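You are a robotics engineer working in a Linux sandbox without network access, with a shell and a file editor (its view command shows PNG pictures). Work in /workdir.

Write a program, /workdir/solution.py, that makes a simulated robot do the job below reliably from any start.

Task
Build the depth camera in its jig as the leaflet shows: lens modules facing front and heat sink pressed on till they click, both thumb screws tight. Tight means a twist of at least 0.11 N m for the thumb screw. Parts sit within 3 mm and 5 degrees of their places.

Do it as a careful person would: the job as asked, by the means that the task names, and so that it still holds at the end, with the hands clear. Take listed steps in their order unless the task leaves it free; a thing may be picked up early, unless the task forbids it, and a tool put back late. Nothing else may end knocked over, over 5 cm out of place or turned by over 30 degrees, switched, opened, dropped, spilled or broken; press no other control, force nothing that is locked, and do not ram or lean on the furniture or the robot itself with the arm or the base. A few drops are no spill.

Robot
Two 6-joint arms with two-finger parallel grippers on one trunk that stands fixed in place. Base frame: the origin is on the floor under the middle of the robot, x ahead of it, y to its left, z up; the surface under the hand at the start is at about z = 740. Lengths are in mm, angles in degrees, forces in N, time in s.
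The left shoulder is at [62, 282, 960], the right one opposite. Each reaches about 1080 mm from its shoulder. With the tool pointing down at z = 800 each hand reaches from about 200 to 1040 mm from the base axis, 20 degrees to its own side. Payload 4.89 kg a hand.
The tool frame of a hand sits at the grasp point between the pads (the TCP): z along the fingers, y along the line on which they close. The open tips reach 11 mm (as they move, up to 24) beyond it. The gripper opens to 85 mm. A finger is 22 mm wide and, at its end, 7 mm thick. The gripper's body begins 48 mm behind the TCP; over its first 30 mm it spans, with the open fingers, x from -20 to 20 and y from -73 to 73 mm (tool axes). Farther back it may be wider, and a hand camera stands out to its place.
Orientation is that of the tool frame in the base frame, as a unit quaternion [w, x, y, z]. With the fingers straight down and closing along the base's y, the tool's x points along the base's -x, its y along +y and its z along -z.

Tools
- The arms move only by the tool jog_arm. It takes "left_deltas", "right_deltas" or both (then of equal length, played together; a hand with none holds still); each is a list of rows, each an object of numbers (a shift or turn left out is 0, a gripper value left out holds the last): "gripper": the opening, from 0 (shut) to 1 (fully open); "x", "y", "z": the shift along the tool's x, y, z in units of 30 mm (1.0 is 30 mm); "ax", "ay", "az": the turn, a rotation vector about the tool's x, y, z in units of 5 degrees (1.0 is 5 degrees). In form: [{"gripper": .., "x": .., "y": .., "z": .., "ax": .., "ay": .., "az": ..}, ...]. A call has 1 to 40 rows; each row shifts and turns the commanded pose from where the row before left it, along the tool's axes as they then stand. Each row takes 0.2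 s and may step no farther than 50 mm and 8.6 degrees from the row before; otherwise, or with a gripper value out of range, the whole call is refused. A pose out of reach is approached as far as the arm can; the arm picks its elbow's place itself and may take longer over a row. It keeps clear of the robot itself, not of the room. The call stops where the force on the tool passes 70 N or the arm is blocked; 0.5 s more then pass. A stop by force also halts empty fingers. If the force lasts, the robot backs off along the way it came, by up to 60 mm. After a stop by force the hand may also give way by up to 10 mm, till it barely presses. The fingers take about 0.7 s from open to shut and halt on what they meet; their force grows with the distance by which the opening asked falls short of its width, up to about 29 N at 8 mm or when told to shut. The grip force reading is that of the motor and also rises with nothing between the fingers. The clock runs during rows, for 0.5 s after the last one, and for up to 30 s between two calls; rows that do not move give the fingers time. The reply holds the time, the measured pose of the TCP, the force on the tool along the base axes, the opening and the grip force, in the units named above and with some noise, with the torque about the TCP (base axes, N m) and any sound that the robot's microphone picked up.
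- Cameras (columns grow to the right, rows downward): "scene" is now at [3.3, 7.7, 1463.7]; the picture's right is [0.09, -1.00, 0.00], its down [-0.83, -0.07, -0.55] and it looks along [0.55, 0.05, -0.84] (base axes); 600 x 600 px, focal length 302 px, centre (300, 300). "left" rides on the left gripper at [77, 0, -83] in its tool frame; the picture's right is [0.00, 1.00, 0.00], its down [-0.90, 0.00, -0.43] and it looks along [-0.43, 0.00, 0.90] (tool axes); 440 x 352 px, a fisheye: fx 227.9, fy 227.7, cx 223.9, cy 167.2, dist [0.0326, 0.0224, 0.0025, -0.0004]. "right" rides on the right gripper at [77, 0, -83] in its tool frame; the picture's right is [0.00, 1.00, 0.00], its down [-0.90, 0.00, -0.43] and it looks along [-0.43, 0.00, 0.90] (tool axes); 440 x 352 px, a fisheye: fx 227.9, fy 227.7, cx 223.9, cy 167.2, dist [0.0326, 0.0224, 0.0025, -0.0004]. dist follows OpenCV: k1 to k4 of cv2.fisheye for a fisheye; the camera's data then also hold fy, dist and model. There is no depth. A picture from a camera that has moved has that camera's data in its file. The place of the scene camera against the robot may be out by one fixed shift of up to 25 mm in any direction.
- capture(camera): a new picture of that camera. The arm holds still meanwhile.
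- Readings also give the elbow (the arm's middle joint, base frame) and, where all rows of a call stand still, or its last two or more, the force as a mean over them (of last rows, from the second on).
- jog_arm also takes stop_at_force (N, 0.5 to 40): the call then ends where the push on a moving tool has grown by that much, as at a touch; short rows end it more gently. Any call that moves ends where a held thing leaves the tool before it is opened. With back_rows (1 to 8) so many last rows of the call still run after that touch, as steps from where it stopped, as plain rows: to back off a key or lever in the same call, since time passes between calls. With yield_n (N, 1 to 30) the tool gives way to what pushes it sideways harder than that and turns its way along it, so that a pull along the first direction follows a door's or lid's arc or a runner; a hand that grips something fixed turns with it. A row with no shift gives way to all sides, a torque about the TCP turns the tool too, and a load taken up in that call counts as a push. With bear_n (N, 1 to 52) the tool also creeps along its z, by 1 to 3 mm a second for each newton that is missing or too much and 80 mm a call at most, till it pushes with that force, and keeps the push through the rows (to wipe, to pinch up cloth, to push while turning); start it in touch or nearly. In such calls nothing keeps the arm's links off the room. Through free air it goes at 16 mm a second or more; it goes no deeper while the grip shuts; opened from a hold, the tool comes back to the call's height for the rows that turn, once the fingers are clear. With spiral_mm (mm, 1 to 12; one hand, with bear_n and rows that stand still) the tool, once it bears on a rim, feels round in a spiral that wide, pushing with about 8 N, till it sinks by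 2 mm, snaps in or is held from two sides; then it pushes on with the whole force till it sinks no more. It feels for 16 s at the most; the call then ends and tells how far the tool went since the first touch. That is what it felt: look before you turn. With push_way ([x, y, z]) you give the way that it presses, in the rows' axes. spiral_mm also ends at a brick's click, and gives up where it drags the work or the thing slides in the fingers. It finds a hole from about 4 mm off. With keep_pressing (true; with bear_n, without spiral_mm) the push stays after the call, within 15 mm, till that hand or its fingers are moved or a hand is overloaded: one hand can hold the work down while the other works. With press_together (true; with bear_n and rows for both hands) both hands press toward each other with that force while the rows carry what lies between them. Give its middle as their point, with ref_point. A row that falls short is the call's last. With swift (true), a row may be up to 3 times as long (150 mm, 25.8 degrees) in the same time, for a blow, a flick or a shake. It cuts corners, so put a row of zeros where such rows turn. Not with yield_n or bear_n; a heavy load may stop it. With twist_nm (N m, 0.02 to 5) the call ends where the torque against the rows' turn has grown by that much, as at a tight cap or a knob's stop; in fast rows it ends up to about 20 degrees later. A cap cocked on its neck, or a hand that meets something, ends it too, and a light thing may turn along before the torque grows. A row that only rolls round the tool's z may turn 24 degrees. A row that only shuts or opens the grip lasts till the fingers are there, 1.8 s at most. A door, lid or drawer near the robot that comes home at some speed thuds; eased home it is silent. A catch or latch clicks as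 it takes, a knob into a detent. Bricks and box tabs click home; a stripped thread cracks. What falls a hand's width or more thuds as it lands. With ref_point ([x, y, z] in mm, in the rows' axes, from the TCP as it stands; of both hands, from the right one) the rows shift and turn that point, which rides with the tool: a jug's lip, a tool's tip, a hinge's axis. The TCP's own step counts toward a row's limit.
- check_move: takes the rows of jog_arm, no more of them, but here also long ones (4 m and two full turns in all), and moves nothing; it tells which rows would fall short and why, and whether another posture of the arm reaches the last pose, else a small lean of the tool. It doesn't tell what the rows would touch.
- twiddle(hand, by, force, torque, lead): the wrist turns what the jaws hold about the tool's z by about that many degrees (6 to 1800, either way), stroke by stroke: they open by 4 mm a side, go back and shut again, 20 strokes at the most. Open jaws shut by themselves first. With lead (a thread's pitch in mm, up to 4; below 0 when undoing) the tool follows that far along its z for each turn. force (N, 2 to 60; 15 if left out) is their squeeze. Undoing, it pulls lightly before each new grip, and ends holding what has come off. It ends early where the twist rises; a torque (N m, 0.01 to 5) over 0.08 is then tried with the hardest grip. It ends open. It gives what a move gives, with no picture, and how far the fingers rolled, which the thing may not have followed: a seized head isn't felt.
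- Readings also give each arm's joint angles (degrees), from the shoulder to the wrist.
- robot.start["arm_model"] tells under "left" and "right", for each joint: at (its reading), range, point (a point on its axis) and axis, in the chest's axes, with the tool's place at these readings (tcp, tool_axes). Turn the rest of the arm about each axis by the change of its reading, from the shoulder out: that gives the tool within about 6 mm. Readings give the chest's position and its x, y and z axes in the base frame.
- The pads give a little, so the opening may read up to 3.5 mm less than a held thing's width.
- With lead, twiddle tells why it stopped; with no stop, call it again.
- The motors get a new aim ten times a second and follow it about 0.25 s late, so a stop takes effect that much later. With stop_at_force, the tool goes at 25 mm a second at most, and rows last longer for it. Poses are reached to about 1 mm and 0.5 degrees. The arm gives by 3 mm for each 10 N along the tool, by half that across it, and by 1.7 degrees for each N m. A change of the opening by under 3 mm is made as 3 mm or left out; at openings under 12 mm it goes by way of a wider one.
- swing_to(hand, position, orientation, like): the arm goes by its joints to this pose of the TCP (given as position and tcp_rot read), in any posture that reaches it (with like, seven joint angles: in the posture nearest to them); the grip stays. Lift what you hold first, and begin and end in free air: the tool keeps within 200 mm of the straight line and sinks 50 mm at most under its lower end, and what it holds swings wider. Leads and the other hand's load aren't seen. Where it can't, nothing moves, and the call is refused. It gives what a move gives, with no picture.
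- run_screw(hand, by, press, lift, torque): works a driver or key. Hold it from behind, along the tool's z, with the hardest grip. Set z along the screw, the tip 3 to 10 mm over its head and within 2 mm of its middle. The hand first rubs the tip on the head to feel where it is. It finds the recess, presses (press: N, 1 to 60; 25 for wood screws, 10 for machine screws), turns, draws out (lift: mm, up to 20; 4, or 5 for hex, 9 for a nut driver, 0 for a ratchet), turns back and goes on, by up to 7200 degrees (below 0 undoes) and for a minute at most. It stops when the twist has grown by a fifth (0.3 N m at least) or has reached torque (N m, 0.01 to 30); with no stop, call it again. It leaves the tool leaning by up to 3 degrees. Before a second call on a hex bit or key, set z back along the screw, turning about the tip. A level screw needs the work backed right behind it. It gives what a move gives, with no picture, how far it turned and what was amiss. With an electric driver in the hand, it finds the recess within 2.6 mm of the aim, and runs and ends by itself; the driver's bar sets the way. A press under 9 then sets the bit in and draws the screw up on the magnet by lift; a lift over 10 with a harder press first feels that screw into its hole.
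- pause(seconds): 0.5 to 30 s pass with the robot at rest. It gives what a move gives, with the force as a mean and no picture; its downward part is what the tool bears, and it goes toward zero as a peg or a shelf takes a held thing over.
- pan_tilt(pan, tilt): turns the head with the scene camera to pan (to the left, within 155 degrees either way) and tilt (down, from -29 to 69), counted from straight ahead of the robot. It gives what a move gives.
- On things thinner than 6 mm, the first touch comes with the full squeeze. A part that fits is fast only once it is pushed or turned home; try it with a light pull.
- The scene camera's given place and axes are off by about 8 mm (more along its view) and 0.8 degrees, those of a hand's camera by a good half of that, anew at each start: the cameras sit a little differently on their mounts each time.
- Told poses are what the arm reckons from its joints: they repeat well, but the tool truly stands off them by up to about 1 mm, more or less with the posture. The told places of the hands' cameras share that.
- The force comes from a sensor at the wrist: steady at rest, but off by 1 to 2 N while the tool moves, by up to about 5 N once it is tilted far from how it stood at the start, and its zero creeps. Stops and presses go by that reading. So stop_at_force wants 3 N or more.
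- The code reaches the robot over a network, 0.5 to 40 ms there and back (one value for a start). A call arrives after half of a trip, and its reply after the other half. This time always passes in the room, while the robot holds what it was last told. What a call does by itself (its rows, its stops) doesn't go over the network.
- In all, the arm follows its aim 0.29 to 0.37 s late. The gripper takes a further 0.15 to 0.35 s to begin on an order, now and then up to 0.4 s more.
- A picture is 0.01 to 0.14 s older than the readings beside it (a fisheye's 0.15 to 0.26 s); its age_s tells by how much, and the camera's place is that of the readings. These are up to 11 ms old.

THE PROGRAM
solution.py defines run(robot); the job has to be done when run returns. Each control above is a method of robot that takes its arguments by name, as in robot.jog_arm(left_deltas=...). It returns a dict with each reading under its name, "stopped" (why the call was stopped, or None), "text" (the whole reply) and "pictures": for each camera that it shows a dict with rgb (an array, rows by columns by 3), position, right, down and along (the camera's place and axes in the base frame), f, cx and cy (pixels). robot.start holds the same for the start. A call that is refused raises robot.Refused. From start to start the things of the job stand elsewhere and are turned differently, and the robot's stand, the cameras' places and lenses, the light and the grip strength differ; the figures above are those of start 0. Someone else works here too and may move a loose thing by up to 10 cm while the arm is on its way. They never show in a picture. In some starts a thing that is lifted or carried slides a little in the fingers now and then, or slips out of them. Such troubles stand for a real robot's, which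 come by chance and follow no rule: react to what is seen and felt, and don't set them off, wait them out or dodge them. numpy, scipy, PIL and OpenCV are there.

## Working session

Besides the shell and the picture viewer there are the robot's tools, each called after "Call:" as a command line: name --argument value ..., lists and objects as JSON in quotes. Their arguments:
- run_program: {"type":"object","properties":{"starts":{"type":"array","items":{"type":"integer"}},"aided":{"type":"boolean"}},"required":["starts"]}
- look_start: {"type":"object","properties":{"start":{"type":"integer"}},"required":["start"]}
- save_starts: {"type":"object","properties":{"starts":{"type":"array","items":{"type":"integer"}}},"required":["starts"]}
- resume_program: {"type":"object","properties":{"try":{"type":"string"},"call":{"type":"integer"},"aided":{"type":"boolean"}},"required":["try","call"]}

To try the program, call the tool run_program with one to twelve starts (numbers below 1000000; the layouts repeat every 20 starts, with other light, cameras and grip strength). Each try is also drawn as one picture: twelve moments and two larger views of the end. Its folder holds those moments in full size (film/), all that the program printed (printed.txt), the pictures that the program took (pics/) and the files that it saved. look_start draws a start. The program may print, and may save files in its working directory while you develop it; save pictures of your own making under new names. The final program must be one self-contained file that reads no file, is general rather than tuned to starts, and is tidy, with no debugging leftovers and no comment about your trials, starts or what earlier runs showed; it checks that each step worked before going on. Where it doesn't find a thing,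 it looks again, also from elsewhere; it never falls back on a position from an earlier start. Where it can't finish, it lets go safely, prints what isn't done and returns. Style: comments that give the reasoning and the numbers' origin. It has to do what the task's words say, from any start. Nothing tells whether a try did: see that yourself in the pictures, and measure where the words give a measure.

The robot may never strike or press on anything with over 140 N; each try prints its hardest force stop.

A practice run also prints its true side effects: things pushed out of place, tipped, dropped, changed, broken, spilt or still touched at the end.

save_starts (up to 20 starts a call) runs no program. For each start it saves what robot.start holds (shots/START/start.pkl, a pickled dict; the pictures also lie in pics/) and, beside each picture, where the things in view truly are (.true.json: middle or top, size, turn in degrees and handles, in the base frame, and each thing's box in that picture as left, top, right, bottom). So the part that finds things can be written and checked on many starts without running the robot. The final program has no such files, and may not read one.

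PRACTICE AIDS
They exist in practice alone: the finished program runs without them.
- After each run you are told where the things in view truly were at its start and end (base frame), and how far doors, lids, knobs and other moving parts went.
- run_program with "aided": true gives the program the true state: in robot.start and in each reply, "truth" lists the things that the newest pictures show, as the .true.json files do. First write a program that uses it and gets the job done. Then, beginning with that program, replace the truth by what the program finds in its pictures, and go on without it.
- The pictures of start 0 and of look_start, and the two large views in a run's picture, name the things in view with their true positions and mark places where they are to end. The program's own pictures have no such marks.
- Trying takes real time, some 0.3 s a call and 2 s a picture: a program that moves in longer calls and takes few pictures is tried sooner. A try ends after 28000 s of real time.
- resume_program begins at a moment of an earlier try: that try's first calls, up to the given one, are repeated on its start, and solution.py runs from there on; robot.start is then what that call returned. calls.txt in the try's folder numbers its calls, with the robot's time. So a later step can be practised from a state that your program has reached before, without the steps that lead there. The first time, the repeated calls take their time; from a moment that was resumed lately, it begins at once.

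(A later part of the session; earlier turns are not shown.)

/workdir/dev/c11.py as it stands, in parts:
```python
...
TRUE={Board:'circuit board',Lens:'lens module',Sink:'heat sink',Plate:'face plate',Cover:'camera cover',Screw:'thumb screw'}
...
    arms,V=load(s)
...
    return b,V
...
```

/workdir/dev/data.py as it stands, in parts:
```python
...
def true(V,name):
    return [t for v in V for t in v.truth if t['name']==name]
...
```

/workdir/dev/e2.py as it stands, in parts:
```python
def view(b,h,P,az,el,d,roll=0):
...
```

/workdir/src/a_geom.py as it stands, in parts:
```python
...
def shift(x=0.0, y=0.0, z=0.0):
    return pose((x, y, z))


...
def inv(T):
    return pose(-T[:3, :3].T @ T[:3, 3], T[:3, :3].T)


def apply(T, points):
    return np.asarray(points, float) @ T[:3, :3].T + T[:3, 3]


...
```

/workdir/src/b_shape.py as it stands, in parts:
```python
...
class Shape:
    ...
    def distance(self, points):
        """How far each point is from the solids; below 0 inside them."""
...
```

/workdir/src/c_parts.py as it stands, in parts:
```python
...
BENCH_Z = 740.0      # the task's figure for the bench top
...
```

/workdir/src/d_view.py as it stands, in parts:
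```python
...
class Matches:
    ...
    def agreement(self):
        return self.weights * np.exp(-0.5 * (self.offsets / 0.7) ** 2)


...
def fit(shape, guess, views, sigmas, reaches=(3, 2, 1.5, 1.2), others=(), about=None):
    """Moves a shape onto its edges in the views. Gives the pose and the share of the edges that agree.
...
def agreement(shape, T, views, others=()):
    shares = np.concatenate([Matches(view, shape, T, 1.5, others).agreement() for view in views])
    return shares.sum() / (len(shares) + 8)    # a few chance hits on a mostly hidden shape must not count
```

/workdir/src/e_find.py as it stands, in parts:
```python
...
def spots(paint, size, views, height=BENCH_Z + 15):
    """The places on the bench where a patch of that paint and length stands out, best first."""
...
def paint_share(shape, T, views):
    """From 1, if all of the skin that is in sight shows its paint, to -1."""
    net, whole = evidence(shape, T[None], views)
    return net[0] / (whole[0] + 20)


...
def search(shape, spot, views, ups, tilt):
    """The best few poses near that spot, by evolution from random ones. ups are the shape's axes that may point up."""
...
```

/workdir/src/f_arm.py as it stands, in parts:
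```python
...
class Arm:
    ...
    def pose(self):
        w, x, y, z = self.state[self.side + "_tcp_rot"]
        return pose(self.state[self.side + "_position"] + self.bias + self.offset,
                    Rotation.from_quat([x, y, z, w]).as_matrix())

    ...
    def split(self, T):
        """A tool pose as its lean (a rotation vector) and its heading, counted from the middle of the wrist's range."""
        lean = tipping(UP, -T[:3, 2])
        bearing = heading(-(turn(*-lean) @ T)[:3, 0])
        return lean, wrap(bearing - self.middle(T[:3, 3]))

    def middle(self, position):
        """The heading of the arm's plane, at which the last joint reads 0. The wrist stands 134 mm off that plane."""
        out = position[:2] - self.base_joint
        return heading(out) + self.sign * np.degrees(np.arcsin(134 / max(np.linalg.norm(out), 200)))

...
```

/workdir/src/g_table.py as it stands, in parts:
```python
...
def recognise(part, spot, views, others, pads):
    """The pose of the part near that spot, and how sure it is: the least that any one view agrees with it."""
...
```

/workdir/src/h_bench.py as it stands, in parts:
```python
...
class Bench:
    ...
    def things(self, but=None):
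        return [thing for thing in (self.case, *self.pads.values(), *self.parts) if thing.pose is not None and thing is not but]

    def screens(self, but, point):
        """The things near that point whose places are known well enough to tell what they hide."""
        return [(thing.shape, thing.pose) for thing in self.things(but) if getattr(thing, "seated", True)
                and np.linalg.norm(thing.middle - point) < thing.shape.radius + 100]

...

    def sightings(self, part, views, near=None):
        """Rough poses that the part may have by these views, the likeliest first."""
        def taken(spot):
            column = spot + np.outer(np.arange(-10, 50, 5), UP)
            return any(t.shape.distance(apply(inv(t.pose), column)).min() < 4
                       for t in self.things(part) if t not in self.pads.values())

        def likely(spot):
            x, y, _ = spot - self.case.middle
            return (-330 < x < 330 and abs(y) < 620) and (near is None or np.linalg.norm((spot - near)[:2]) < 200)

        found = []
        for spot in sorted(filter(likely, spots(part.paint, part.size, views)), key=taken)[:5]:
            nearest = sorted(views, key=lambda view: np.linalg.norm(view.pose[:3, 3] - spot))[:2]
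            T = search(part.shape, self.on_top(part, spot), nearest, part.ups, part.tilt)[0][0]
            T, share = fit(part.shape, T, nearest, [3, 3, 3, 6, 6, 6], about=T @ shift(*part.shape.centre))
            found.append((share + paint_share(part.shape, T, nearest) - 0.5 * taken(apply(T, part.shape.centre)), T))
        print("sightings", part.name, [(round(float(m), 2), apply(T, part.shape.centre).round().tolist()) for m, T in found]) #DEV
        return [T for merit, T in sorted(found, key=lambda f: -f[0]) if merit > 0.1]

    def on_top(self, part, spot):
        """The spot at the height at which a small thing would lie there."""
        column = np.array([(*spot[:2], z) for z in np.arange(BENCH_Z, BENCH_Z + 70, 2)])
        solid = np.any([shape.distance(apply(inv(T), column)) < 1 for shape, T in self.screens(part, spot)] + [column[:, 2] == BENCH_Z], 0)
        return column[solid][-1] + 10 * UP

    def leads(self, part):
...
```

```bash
                        continue
                    if not seating and room(part.shape, shift(z=3) @ T, things) < 2.5:
                        continue
                start, end = part.pose @ grip.pose, T @ grip.pose
                if arm.reaches(start @ shift(z=-STAND_OFF), start, shift(z=60) @ start, shift(z=60) @ end, end):
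                    print("plan", part.name, "cost %.0f" % cost, "open", option.opening, "seating", seating, "pick", fmt(start), "lean %.0f roll %.0f" % (angle(start[:3, 2], -UP), arm.split(start)[1]), "end", fmt(end), "lean %.0f roll %.0f" % (angle(end[:3, 2], -UP), arm.split(end)[1]), "room %.1f" % finger_room(grip, option.opening, part.pose, things)) #DEV
                    return option
                refusals += 1
    raise Trouble(f"the fingers can't get at the {part.name}")
EOF
cat > src/j_job.py <<'EOF'


# ---------------------------------------------------------------------------
# The job.
# ---------------------------------------------------------------------------
PRESS = 30.0         # N: the task says that push fits take 24 N at the most; these click at about 19
TWIST = 0.16         # N m: the 0.11 asked for, and a margin for the wrist's sensor
PITCH = 0.8          # mm: the thumb screws are M5


def take_hold(bench, arm, part, grip, opening):
    """Shuts the fingers on the part. Gives its pose in the tool frame."""
    view = bench.look(arm, part.pose @ grip.pose @ shift(z=-STAND_OFF), opening)
    screens = bench.screens(part, part.middle)
    # One view can't tell height from distance, so it corrects only the place on the bench.
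    T, share = fit(part.shape, part.pose, [view], [1, 1, 0.05, 0.01, 0.01, 1], (4, 3, 2, 1.5, 1.2), screens, shift(*part.middle))
    print("hover", part.name, fmt(inv(part.pose) @ T), "share %.2f paint %.2f" % (share, paint_share(part.shape, T, [view]))) #DEV
    if sureness(part.shape, T, view, screens) < SURE - 0.1 or share < 0.25 or apart(T, part.pose)[0] > 3:
        raise Trouble("it is no longer where it was")
    part.pose = T
    goal = T @ grip.pose
    arm.creep(goal @ shift(z=-STAND_OFF / 2), goal)
    part.held = True
    gap = arm.grip(0)
    print("gripped", gap, arm.state[arm.side + "_finger_force"], arm.force) #DEV
    if abs(gap - grip.width) > 2.5:
        raise Trouble(f"the fingers shut to {gap} mm, not to {grip.width}")
    return inv(grip.pose)


def in_hand(part, held, view):
    """The part's pose in the tool frame, checked in a picture. Between the pads it can only slide and swivel."""
    about = view.tool @ shift(z=20)
    T, share = fit(part.shape, view.tool @ held, [view], [0.7, 0.3, 0.2, 0.3, 0.7, 0.3], about=about)
    slid, slid_share = max((fit(part.shape, about @ shift(x, 0, z) @ inv(about) @ view.tool @ held, [view],
                                [3, 0.3, 3, 0.3, 6, 0.3], (6, 4, 3, 2, 1.5, 1.2), about=about)
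                            for x in (-3, 0, 3) for z in (0, 3, 6)), key=lambda result: result[1])
    print("in hand", part.name, "tight", fmt(inv(about) @ T @ inv(held) @ shift(z=20)), "%.2f" % share, "loose", fmt(inv(about) @ slid @ inv(held) @ shift(z=20)), "%.2f" % slid_share, "paint %.2f" % paint_share(part.shape, T, [view]), "gap", view.gap) #DEV
    return inv(view.tool) @ (slid if slid_share > share + 0.12 else T)


def carry(bench, arm, part, held, target):
    """Lifts the part, takes it above the target and looks at it there. Gives its pose in the hand, and the view."""
    width = arm.gap
    arm.move(shift(z=10) @ arm.aim, step=5.0, stop_at_force=15)
    bench.travel(arm, shift(z=part.hover) @ target @ inv(held), load=apply(held, part.shape.hull))
    view = arm.look()
    if arm.gap < width - 2:
        raise Trouble("it has slipped out of the fingers")
    return in_hand(part, held, view), view


def lower(arm, goal, entry):
    """Goes straight down to the goal or to a touch, slowly from the height entry on. Gives the height left."""
    arm.creep(shift(z=entry + 3) @ goal)
    # At 6 mm a second the arm's lag adds about 3 N to the touch.
    arm.play([shift(z=z) @ goal for z in np.arange(entry + 1.8, -3, -1.2)], stop_at_force=4)
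    return arm.pose[2, 3] - goal[2, 3]


def insert(bench, arm, part, held, target):
    """Sets the part onto its seat, still in the hand."""
    held, view = carry(bench, arm, part, held, target)
    # The base is measured in the same picture as the part, so that the camera's own error drops out.
    base, place = part.base, target[:3, 3]
    seen, share = fit(base.shape, base.pose, [view], [0.7, 0.7, 0.05, 0.01, 0.01, 0.2], about=shift(*place),
                      others=bench.screens(base, place) + [(part.shape, view.tool @ held)])
    goal = seen @ inv(base.pose) @ target @ inv(held)
    print("base", fmt(inv(base.pose) @ seen), "%.2f" % share) #DEV
    idle = arm.force
    height = lower(arm, goal, part.entry) - part.loose
    print("lowered %.2f" % height, "dxy", (arm.pose - goal)[:2, 3].round(2), "F", (arm.force - idle).round(1)) #DEV
    if height > 1.2:
        # It stands on a rim: the robot feels round for the way in.
        down = [float(v) for v in -UP @ arm.aim[:3, :3]]
        arm.play([arm.aim] * 2, bear_n=9, spiral_mm=3, push_way=down)
        arm.aim = arm.pose
        height = arm.pose[2, 3] - goal[2, 3] - part.loose
        print("spiral %.2f" % height, "dxy", (arm.pose - goal)[:2, 3].round(2), "F", (arm.force - idle).round(1)) #DEV
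        if height > 2.0:
            raise Trouble(f"it stands {height:.1f} mm too high")
    return idle


def press(arm, idle):
    """Presses down until the part clicks."""
    clicks = arm.clicks
    for _ in range(12):
        push = (arm.force - idle)[2]
        print("   press z %.2f F" % arm.pose[2, 3], (arm.force - idle).round(1)) #DEV
        if arm.clicks > clicks or push > PRESS - 2:
            break
        arm.play([shift(z=-GIVE * min(6.0, PRESS - push) * t) @ arm.aim for t in (0.5, 1, 1)])


def tighten(bench, arm, part):
    """Turns the screw in until it is tight."""
    # The thread takes 4.5 mm, or about 2000 degrees; half as much again is allowed for it to catch.
    for degrees in (360, 1440, 1200):
        reply = arm.call("twiddle", hand=arm.side, by=degrees, force=15, torque=TWIST, lead=PITCH)
        arm.aim = arm.pose
        print("twiddled z %.2f" % (arm.pose[2, 3] - part.home[2, 3]), "dxy", (arm.pose - part.home)[:2, 3].round(2), reply["stopped"], arm.force) #DEV
        if reply["stopped"]:
            if "torque asked for" in reply["stopped"]:
                return
            break
    raise Trouble("it has not come tight")


def let_go(arm, part, idle):
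    """Takes the load off the part, opens the fingers just enough and draws them back."""
    push = (arm.force - idle)[2]
    if push > 2:
        arm.play([shift(z=GIVE * push) @ arm.aim] * 2)
    if arm.state[arm.side + "_finger_force"] > 3:
        arm.grip(arm.gap + part.release)
    part.held = False
    arm.move(arm.aim @ shift(z=-10), arm.aim @ shift(z=-35), step=12)


def confirm(bench, arm, part):
    """Measures the part at its seat."""
    home = min((part.home @ s for s in part.symmetries), key=lambda T: apart(T, part.pose)[1])
    middle = apply(home, part.shape.centre)
    views = bench.look_closely(arm, middle, CLOSE_LOOKS[::2])
    screens = bench.screens(part, middle)
    tilt = 0.3 if isinstance(part, Screw) else 1.5    # a screw's own outline tells little of its tilt
    part.pose, share = max((fit(part.shape, shift(z=z) @ home, views, [2, 2, 2, tilt, tilt, 2], others=screens, about=shift(*middle))
                            for z in (0, 3, 6)), key=lambda result: result[1])
    beside, above, turned = part.off_seat()
    print("confirm", part.name, fmt(inv(home) @ part.pose), "beside %.1f above %.1f turned %.1f share %.2f" % (beside, above, turned, share), "paint %.2f" % paint_share(part.shape, part.pose, views)) #DEV
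    if share < 0.3:
        raise Trouble("it is not to be seen at its seat")
    # The task allows 3 mm and 5 degrees; the rest is left for the error of this measure.
    if np.hypot(beside, max(above, 0)) > 2.3 or turned > 4:
        raise Trouble(f"it is {beside:.1f} mm beside its seat, {above:.1f} mm above it and turned by {turned:.0f} degrees")
    # The seats are level and at known heights, more exactly so than the pictures tell.
    part.pose = shift(*part.pose[:2, 3], home[2, 3]) @ turn(z=heading(part.pose[:3, 0]))


def attempt(bench, part):
    """Brings the part one step nearer to being fitted. Tells whether it is fitted now."""
    arm = bench.find(part)
    beside, above, turned = part.off_seat()
    screw = isinstance(part, Screw)
    in_seat = beside < (4 if screw else 1.5) and above < part.loose + 2 and turned < (22 if screw else 4)
    if in_seat and screw:
        part.pose = shift(z=np.clip(above, 0, part.loose)) @ part.home
    grip, opening, target, seating = plan(bench, arm, part, in_seat)
    idle, clicks = arm.force, arm.clicks
    try:
        held = take_hold(bench, arm, part, grip, opening)
        if not seating:
            held, _ = carry(bench, arm, part, held, target)
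            idle = arm.force
            lower(arm, target @ inv(held), 2)
        elif not in_seat:
            idle = insert(bench, arm, part, held, target)
        part.pose = target if seating and grip.seats else arm.pose @ held
        if seating and grip.seats and screw:
            tighten(bench, arm, part)
        if seating and part.clicks and arm.clicks == clicks:
            press(arm, idle)
        let_go(arm, part, idle)
    except Trouble:
        recover(bench, arm, part, grip, idle)
        raise
    part.last_seen = part.middle
    if not (seating and grip.seats):
        return False
    confirm(bench, arm, part)
    if part.clicks and arm.clicks == clicks and not in_seat:
        raise Trouble("it did not click")
    return True


def recover(bench, arm, part, grip, idle):
    """Leaves the part at rest and the hand empty and clear, whatever went wrong."""
    arm.aim = arm.pose
    if part.held and abs(arm.gap - grip.width) < 2.5:
        arm.play([shift(z=-z) @ arm.aim for z in np.arange(2, 80, 2)], stop_at_force=4)
        part.pose = arm.pose @ inv(grip.pose)
    elif part.held:
        part.pose, part.last_seen = None, arm.pose[:3, 3]
    try:
        let_go(arm, part, arm.force)
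    except Trouble:
        arm.play(arm.route([shift(z=40) @ arm.aim], 10))


def install(bench, part):
    troubles = 0
    for _ in range(12):
        try:
            if attempt(bench, part):
                part.seated = True
                print(f"The {part.name} is fitted.")
                return
        except Trouble as trouble:
            print(f"The {part.name}: {trouble}.")
            troubles += 1
            if troubles == 7 or isinstance(trouble, Lost):
                break
    raise Trouble(f"the {part.name} could not be fitted")


def run(robot):
    bench = Bench(robot)
    try:
        bench.survey()
        for part in bench.parts:
            install(bench, part)
    except (Trouble, robot.Refused) as trouble:
        print(f"Giving up: {trouble}. Not fitted: " + ", ".join(part.name for part in bench.parts if not part.seated) + ".")
    for arm in bench.arms.values():
        try:
            bench.park(arm)
        except (Trouble, robot.Refused) as trouble:
            print(f"The {arm.side} arm is not parked: {trouble}.")
EOF
python3 - <<'EOF'
p='/workdir/src/f_arm.py'; s=open(p).read()
s=s.replace('''def hand_down(''','''class Lost(Trouble):
    """A part is not to be found."""


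def hand_down(''')
open(p,'w').write(s)
p='/workdir/src/g_table.py'; s=open(p).read()
s=s.replace("        self.seated = False\n","        self.seated = self.held = False\n")
open(p,'w').write(s)
EOF
cat > dev/c11.py <<'EOF'
# offline: survey sightings + plans
exec(open('/workdir/dev/data.py').read())
PADS=pickle.load(open('dev/pads.pkl','rb')); PADS={k:shift(z=745-T[2,3])@T for k,T in PADS.items()}
TRUE={Board:'circuit board',Lens:'lens module',Sink:'heat sink',Plate:'face plate',Cover:'camera cover',Screw:'thumb screw'}
def mkbench(s):
    arms,V=load(s)
    class Rb: start=pickle.load(open(f'/workdir/shots/{s}/start.pkl','rb'))
    b=Bench(Rb); b.case.pose=arms['left'].case
    for k in b.pads: b.pads[k].pose=PADS[s,k]
    return b,V
if __name__=='__main__' and sys.argv[0].endswith('c11.py'):
  _p=print
  for s in eval(sys.argv[1]):
    b,V=mkbench(s); views=[v for v in V if v.tag=='survey']; t0=time.time()
    for part in sorted(b.parts,key=lambda p:isinstance(p,Sink)):
        L=[]; print=lambda *a:L.append(a); S=b.sightings(part,views); print=_p
        part.pose=S[0] if S else None
        tr=np.array([t['centre'] for t in true(views,TRUE[type(part)])])
        d=[np.linalg.norm(tr-apply(T,part.shape.centre),axis=1).min() for T in S]
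        ms=sorted([m for m,_ in L[0][2]],reverse=True)
        if not d or d[0]>8 or (len(ms)>1 and ms[0]-ms[1]<.25 and d[1:2]>[20]): print(s,part.name,np.round(d),L[0][2])
    print(s,'%.0fs'%(time.time()-t0),flush=True)
EOF
export OMP_NUM_THREADS=1; (python3 dev/c11.py 'range(0,10)' > /tmp/a.txt 2>&1 & python3 dev/c11.py 'range(10,20)' > /tmp/b.txt 2>&1; wait); cat /tmp/a.txt /tmp/b.txt | cut -c1-260
```

```text
0 left thumb screw [752. 852.   2.   7. 229.] [(1.1, [637.0, -247.0, 748.0]), (1.23, [637.0, 604.0, 752.0]), (1.16, [674.0, -247.0, 754.0]), (1.28, [636.0, 503.0, 746.0]), (0.99, [441.0, -129.0, 751.0])]
0 right thumb screw [470.   2.   8. 842. 229.] [(1.15, [636.0, -247.0, 747.0]), (1.11, [630.0, 593.0, 751.0]), (1.22, [674.0, -248.0, 757.0]), (1.02, [441.0, -129.0, 751.0]), (1.22, [440.0, 177.0, 748.0])]
0 6s
1 left thumb screw [ 11.   3. 902. 813. 414.] [(1.34, [676.0, -339.0, 747.0]), (1.33, [600.0, -311.0, 761.0]), (1.17, [585.0, 592.0, 751.0]), (0.94, [826.0, 52.0, 751.0]), (1.05, [584.0, 503.0, 746.0])]
1 6s
2 yellow lens module [  3. 289. 288.] [(1.07, [571.0, 300.0, 754.0]), (0.79, [743.0, -49.0, 777.0]), (-0.05, [754.0, 5.0, 759.0]), (-0.5, [756.0, -9.0, 759.0]), (0.93, [746.0, -48.0, 783.0])]
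2 heat sink [600.   5. 280. 442. 309.] [(1.17, [887.0, -287.0, 750.0]), (1.1, [656.0, 270.0, 751.0]), (0.77, [515.0, 542.0, 752.0]), (0.85, [858.0, -126.0, 760.0]), (1.02, [632.0, 547.0, 762.0])]
2 6s
3 right thumb screw [  1. 535. 885. 796. 349.] [(1.25, [541.0, -341.0, 755.0]), (1.16, [475.0, 543.0, 750.0]), (1.09, [485.0, 454.0, 746.0]), (0.94, [736.0, -51.0, 748.0]), (1.22, [293.0, 135.0, 753.0])]
3 6s
4 circuit board [  7. 220.] [(0.76, [756.0, 466.0, 750.0]), (0.74, [596.0, 624.0, 776.0])]
4 right thumb screw [  7. 883. 795. 274. 446.] [(1.34, [735.0, -344.0, 749.0]), (1.18, [625.0, 593.0, 751.0]), (1.03, [625.0, 505.0, 746.0]), (0.93, [861.0, 112.0, 749.0]), (0.96, [442.0, -134.0, 749.0])]
4 6s
5 circuit board [  7. 573.] [(0.79, [417.0, 99.0, 752.0]), (0.57, [459.0, 676.0, 774.0])]
5 yellow lens module [  4. 245.] [(1.28, [456.0, 437.0, 751.0]), (1.09, [590.0, 111.0, 782.0]), (-0.5, [607.0, 72.0, 756.0]), (-0.05, [595.0, 51.0, 755.0]), (-0.79, [406.0, 128.0, 752.0])]
5 left thumb screw [  2. 461.   8. 851. 760.] [(1.41, [534.0, -250.0, 763.0]), (1.03, [484.0, 643.0, 749.0]), (0.96, [484.0, 552.0, 748.0]), (1.19, [493.0, -209.0, 748.0]), (1.22, [289.0, 206.0, 748.0])]
5 right thumb screw [461.   8. 239. 860. 760.] [(1.08, [484.0, 652.0, 753.0]), (0.96, [484.0, 552.0, 748.0]), (1.2, [493.0, -209.0, 748.0]), (1.22, [289.0, 205.0, 748.0]), (1.12, [293.0, -77.0, 751.0])]
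5 heat sink [167. 251.   3. 434. 185.] [(1.05, [549.0, 403.0, 752.0]), (0.91, [678.0, -10.0, 753.0]), (0.89, [729.0, 352.0, 749.0]), (1.13, [475.0, 554.0, 746.0]), (1.06, [477.0, 645.0, 756.0])]
5 6s
6 right thumb screw [  2. 797. 884. 220. 351.] [(1.24, [516.0, -193.0, 761.0]), (1.16, [524.0, 692.0, 753.0]), (1.16, [534.0, 605.0, 747.0]), (0.88, [744.0, 111.0, 751.0]), (1.09, [342.0, -60.0, 750.0])]
6 6s
7 right thumb screw [  2. 815. 902. 313. 519.] [(1.4, [751.0, -267.0, 764.0]), (1.18, [625.0, 554.0, 745.0]), (1.12, [632.0, 643.0, 750.0]), (0.58, [438.0, 185.0, 748.0]), (1.11, [443.0, -93.0, 753.0])]
7 heat sink [380. 348. 516. 447. 307.] [(1.06, [463.0, 61.0, 749.0]), (0.77, [904.0, 301.0, 750.0]), (0.97, [859.0, -47.0, 751.0]), (0.89, [859.0, 32.0, 753.0]), (1.02, [463.0, 95.0, 751.0])]
7 6s
8 circuit board [  8. 455.] [(0.57, [721.0, 311.0, 754.0]), (0.5, [556.0, 728.0, 773.0])]
8 yellow lens module [  6. 177.] [(1.12, [557.0, 489.0, 750.0]), (0.88, [695.0, 101.0, 776.0]), (-0.5, [695.0, 140.0, 761.0]), (-0.05, [697.0, 160.0, 758.0]), (-0.4, [692.0, 291.0, 750.0])]
8 left thumb screw [879. 241. 792.   4.   4.] [(0.76, [646.0, -183.0, 764.0]), (0.69, [587.0, -195.0, 765.0]), (1.07, [584.0, 693.0, 751.0]), (0.97, [574.0, 604.0, 747.0]), (1.0, [385.0, -59.0, 751.0])]
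8 right thumb screw [  3. 239. 792.   3. 463.] [(1.03, [642.0, -184.0, 760.0]), (0.92, [582.0, -196.0, 761.0]), (0.97, [574.0, 604.0, 747.0]), (0.99, [388.0, -59.0, 754.0]), (0.31, [390.0, 225.0, 751.0])]
8 6s
9 right thumb screw [  1. 236. 869. 781. 409.] [(1.39, [682.0, -299.0, 763.0]), (1.06, [675.0, 594.0, 750.0]), (1.06, [684.0, 505.0, 746.0]), (0.7, [898.0, 48.0, 757.0]), (1.15, [486.0, -97.0, 750.0])]
9 heat sink [  8. 357. 581. 606. 489.] [(0.79, [971.0, -198.0, 750.0]), (0.92, [512.0, -206.0, 760.0]), (0.11, [745.0, -143.0, 749.0]), (0.98, [898.0, 47.0, 750.0]), (1.06, [705.0, 345.0, 749.0])]
9 6s
10 left thumb screw [914.   3.   3. 817. 344.] [(1.12, [678.0, -363.0, 761.0]), (1.1, [739.0, -362.0, 761.0]), (1.12, [684.0, 551.0, 754.0]), (1.02, [683.0, 455.0, 745.0]), (0.75, [921.0, -69.0, 752.0])]
10 right thumb screw [  3. 817. 347.   5. 360.] [(0.74, [683.0, -364.0, 764.0]), (1.12, [739.0, -362.0, 761.0]), (1.02, [683.0, 455.0, 745.0]), (0.75, [923.0, -68.0, 749.0]), (0.6, [925.0, -54.0, 752.0])]
10 heat sink [  5. 206. 212. 628. 628.] [(1.09, [512.0, 293.0, 753.0]), (1.03, [512.0, 376.0, 754.0]), (0.78, [785.0, -305.0, 751.0]), (1.17, [715.0, 314.0, 752.0]), (0.93, [945.0, -266.0, 758.0])]
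10 6s
11 circuit board [  2. 343.] [(1.05, [761.0, 362.0, 749.0]), (0.88, [547.0, 627.0, 775.0])]
11 right thumb screw [  2. 792. 883. 248. 501.] [(1.34, [632.0, -290.0, 754.0]), (1.19, [575.0, 504.0, 747.0]), (1.14, [582.0, 595.0, 750.0]), (1.13, [393.0, -135.0, 753.0]), (0.99, [392.0, 173.0, 751.0])]
11 6s
12 right thumb screw [  4. 855. 765. 456. 444.] [(1.3, [695.0, -310.0, 759.0]), (1.25, [675.0, 546.0, 750.0]), (1.16, [685.0, 456.0, 748.0]), (0.84, [901.0, 84.0, 750.0]), (0.89, [904.0, 95.0, 754.0])]
12 6s
13 circuit board [  8. 584.] [(0.82, [568.0, -66.0, 749.0]), (0.67, [625.0, 522.0, 771.0])]
13 left thumb screw [  2. 879. 791.   8. 500.] [(1.15, [674.0, 404.0, 747.0]), (1.11, [668.0, -395.0, 748.0]), (1.19, [681.0, 492.0, 751.0]), (1.26, [637.0, -387.0, 761.0]), (0.9, [921.0, 42.0, 751.0])]
13 right thumb screw [878. 791. 483.   8. 500.] [(1.2, [682.0, 404.0, 746.0]), (1.1, [668.0, -395.0, 748.0]), (1.26, [675.0, 491.0, 752.0]), (0.91, [921.0, 42.0, 751.0]), (1.1, [493.0, 75.0, 750.0])]
13 heat sink [  8. 274. 365. 236. 431.] [(1.56, [705.0, 233.0, 746.0]), (1.1, [512.0, -75.0, 749.0]), (1.0, [940.0, 236.0, 751.0]), (0.9, [916.0, -141.0, 753.0]), (1.13, [892.0, 36.0, 758.0])]
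13 6s
14 circuit board [ 10. 414.] [(0.81, [689.0, 247.0, 758.0]), (0.64, [556.0, 632.0, 768.0])]
14 right thumb screw [  6. 939. 851. 341. 345.] [(1.25, [650.0, -348.0, 757.0]), (1.1, [573.0, 593.0, 753.0]), (1.04, [583.0, 505.0, 747.0]), (1.04, [391.0, -128.0, 749.0]), (0.97, [392.0, -121.0, 750.0])]
14 6s
15 right thumb screw [  2. 511. 267. 869. 778.] [(1.38, [766.0, -320.0, 756.0]), (1.02, [686.0, 545.0, 749.0]), (1.01, [686.0, 454.0, 746.0]), (1.14, [493.0, 136.0, 751.0]), (1.11, [487.0, -168.0, 750.0])]
15 6s
16 left thumb screw [772.   3. 859.   3. 466.] [(1.15, [624.0, 642.0, 751.0]), (1.16, [649.0, -228.0, 760.0]), (0.98, [599.0, -217.0, 761.0]), (1.16, [634.0, 554.0, 745.0]), (0.76, [862.0, 186.0, 750.0])]
16 right thumb screw [870.   3.   3. 208. 466.] [(1.27, [634.0, 652.0, 752.0]), (1.16, [649.0, -228.0, 760.0]), (0.98, [599.0, -217.0, 761.0]), (0.76, [862.0, 186.0, 751.0]), (0.96, [441.0, -85.0, 750.0])]
16 6s
17 circuit board [  6. 501.] [(0.85, [419.0, 178.0, 750.0]), (0.7, [498.0, 678.0, 775.0])]
17 right thumb screw [ 12. 767. 857. 258. 466.] [(1.36, [635.0, -203.0, 753.0]), (1.1, [535.0, 646.0, 749.0]), (1.11, [535.0, 556.0, 747.0]), (0.64, [353.0, 202.0, 774.0]), (1.06, [341.0, -91.0, 749.0])]
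17 6s
18 circuit board [  6. 332.] [(0.82, [697.0, 413.0, 750.0]), (0.75, [497.0, 674.0, 777.0])]
18 right thumb screw [  2. 909. 823. 319. 320.] [(1.4, [610.0, -264.0, 754.0]), (1.24, [535.0, 644.0, 750.0]), (1.19, [525.0, 555.0, 746.0]), (1.02, [341.0, -90.0, 752.0]), (1.02, [341.0, -90.0, 751.0])]
18 heat sink [  1. 302. 621. 232. 303.] [(1.34, [602.0, 394.0, 754.0]), (0.86, [794.0, -197.0, 756.0]), (1.2, [765.0, 139.0, 751.0]), (0.86, [751.0, 215.0, 757.0]), (0.73, [431.0, 644.0, 755.0])]
18 6s
19 7s
```

```bash
cd /workdir && python3 - <<'EOF'
p='src/h_bench.py'; s=open(p).read()
a=s.index('    def sightings('); b=s.index('    def on_top(')
s=s[:a]+'''    def sightings(self, part, views, near=None):
        """Rough poses that the part may have by these views, the likeliest first."""
        if near is None:    # the middle of its pad, give or take
            near = self.case.middle + (0, 260 * self.arms[part.side].sign, 0)

        def doubt(spot):
            # Plugs, leads and the leaflet's drawings can look like parts, but they lie farther off or are known.
            column = np.array([(*spot[:2], z) for z in np.arange(BENCH_Z, BENCH_Z + 60, 4)])
            taken = any(t.shape.distance(apply(inv(t.pose), column)).min() < 4
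                        for t in self.things(part) if t not in self.pads.values())
            return 0.5 * taken + max(0.0, np.linalg.norm((spot - near)[:2]) - 140) / 300

        # The bench's front edge is 250 mm before the case.
        places = [spot for spot in spots(part.paint, part.size, views) if -240 < spot[0] - self.case.middle[0] < 300]
        found = []
        for rank, spot in sorted(enumerate(places), key=lambda place: 0.04 * place[0] + doubt(place[1]))[:5]:
            nearest = sorted(views, key=lambda view: np.linalg.norm(view.pose[:3, 3] - spot))[:2]
            T = search(part.shape, self.on_top(part, spot), nearest, part.ups, part.tilt)[0][0]
            T, share = fit(part.shape, T, nearest, [3, 3, 3, 6, 6, 6], about=T @ shift(*part.shape.centre))
            looks = share + paint_share(part.shape, T, nearest)
            if looks > 0.4:
                found.append((looks - 0.04 * rank - doubt(apply(T, part.shape.centre)), T))
        print("sightings", part.name, [(round(float(m), 2), apply(T, part.shape.centre).round().tolist()) for m, T in found]) #DEV
        return [T for _, T in sorted(found, key=lambda f: -f[0])]

'''+s[b:]
open(p,'w').write(s)
EOF
sed -i 's/d\[0\]>8/d[0]>13/' dev/c11.py
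cat > dev/c12.py <<'EOF'
# true vs false close-view scores
exec(open('/workdir/dev/c11.py').read())
for s in eval(sys.argv[1]):
    b,V=mkbench(s); pads=[p.pose for p in b.pads.values()]
    tags=sorted({v.tag for v in V if v.tag.startswith('close:')})
    for part in (b.parts[0],b.parts[2],b.parts[4],b.parts[5],b.parts[6],b.parts[7]):
        tr=np.array([t['centre'] for t in true(V,TRUE[type(part)])]); C=[]
        for tag in tags:
            vs=[v for v in V if v.tag==tag]; P=np.array(eval(tag.split(':')[2]))
            for k,sp in enumerate(spots(part.paint,part.size,vs)[:4]):
                d=np.linalg.norm((sp-P)[:2]); dt=np.linalg.norm((tr-sp)[:,:2],axis=1).min()
                if d<130 and dt>part.size*.6+15: C.append((k+d/100,False,sp,vs))
                if d<25 and dt<25: C.append((-1,True,sp,vs))
        C.sort(key=lambda c:c[0]); C=[c for c in C if c[1]][:2]+[c for c in C if not c[1]][:2]
        for _,ok,sp,vs in C:
            oth=b.screens(part,sp); T,_=recognise(part,b.on_top(part,sp),vs,oth,pads)
            ok=np.linalg.norm(tr-apply(T,part.shape.centre),axis=1).min()<6
            A=[agreement(part.shape,T,[v],oth) for v in vs]; Pn=[paint_share(part.shape,T,[v]) for v in vs]
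            print(s,type(part).__name__,int(ok),'%.2f %.2f %.2f %.2f'%(min(A),np.mean(A),min(Pn),np.mean(Pn)),np.round(apply(T,part.shape.centre)-b.case.pose[:3,3]),flush=True)
EOF
export OMP_NUM_THREADS=1; (python3 dev/c11.py 'range(0,10)' > /tmp/a.txt 2>&1 & python3 dev/c11.py 'range(10,20)' > /tmp/b.txt 2>&1; wait); cat /tmp/a.txt /tmp/b.txt | grep -v '^[0-9]* [0-9]*s' | cut -c1-260
(python3 dev/c12.py 'range(0,5)' > /tmp/a.txt 2>&1 & python3 dev/c12.py 'range(10,15)' > /tmp/b.txt 2>&1; wait); cat /tmp/a.txt /tmp/b.txt | python3 -c "
import sys,collections,numpy as np
D=collections.defaultdict(list)
for l in sys.stdin:
    w=l.split()
    try: D[w[1],w[2]].append([float(x) for x in w[3:7]])
    except Exception: print(l)
for k in sorted(D):
    v=np.array(D[k]); print(k,len(v), *(np.sort(v,0)[:3].T if k[1]=='1' else np.sort(v,0)[::-1][:3].T))
"
```

```text
7 heat sink [307.   7. 380. 297. 340.] [(0.47, [902.0, 298.0, 752.0]), (0.29, [613.0, 405.0, 749.0]), (0.25, [761.0, 148.0, 756.0]), (0.2, [855.0, 166.0, 755.0]), (0.28, [463.0, 61.0, 750.0])]
10 heat sink [  5. 206. 212. 268. 140.] [(1.01, [715.0, 314.0, 752.0]), (0.77, [512.0, 293.0, 753.0]), (0.39, [897.0, 120.0, 754.0]), (0.56, [512.0, 376.0, 754.0]), (0.2, [674.0, 452.0, 749.0])]
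('Board', '1') 10 [0.66 0.67 0.7 ] [0.72 0.72 0.74] [0.32 0.33 0.39] [0.4  0.44 0.45]
('Cover', '0') 14 [0.3  0.24 0.17] [0.36 0.32 0.26] [0.7  0.12 0.  ] [0.81 0.18 0.12]
('Cover', '1') 10 [0.7  0.74 0.75] [0.76 0.78 0.79] [0.83 0.83 0.85] [0.86 0.86 0.87]
('Lens', '0') 19 [0.51 0.47 0.47] [0.64 0.63 0.6 ] [-0.45 -0.49 -0.52] [-0.28 -0.33 -0.36]
('Lens', '1') 10 [0.69 0.72 0.74] [0.76 0.78 0.78] [-0.09  0.6   0.65] [0.42 0.69 0.69]
('Plate', '0') 1 [0.13] [0.16] [-0.84] [-0.73]
('Plate', '1') 10 [0.69 0.71 0.72] [0.73 0.73 0.75] [0.47 0.48 0.5 ] [0.55 0.61 0.62]
('Screw', '0') 20 [0.38 0.37 0.36] [0.47 0.43 0.43] [0.68 0.64 0.64] [0.74 0.72 0.69]
('Screw', '1') 19 [0.45 0.53 0.55] [0.54 0.54 0.59] [0.58 0.58 0.63] [0.63 0.65 0.68]
('Sink', '0') 20 [0.56 0.46 0.39] [0.63 0.61 0.6 ] [0.63 0.6  0.6 ] [0.73 0.7  0.68]
('Sink', '1') 10 [0.74 0.78 0.78] [0.8  0.81 0.81] [0.68 0.79 0.82] [0.83 0.85 0.88]
```

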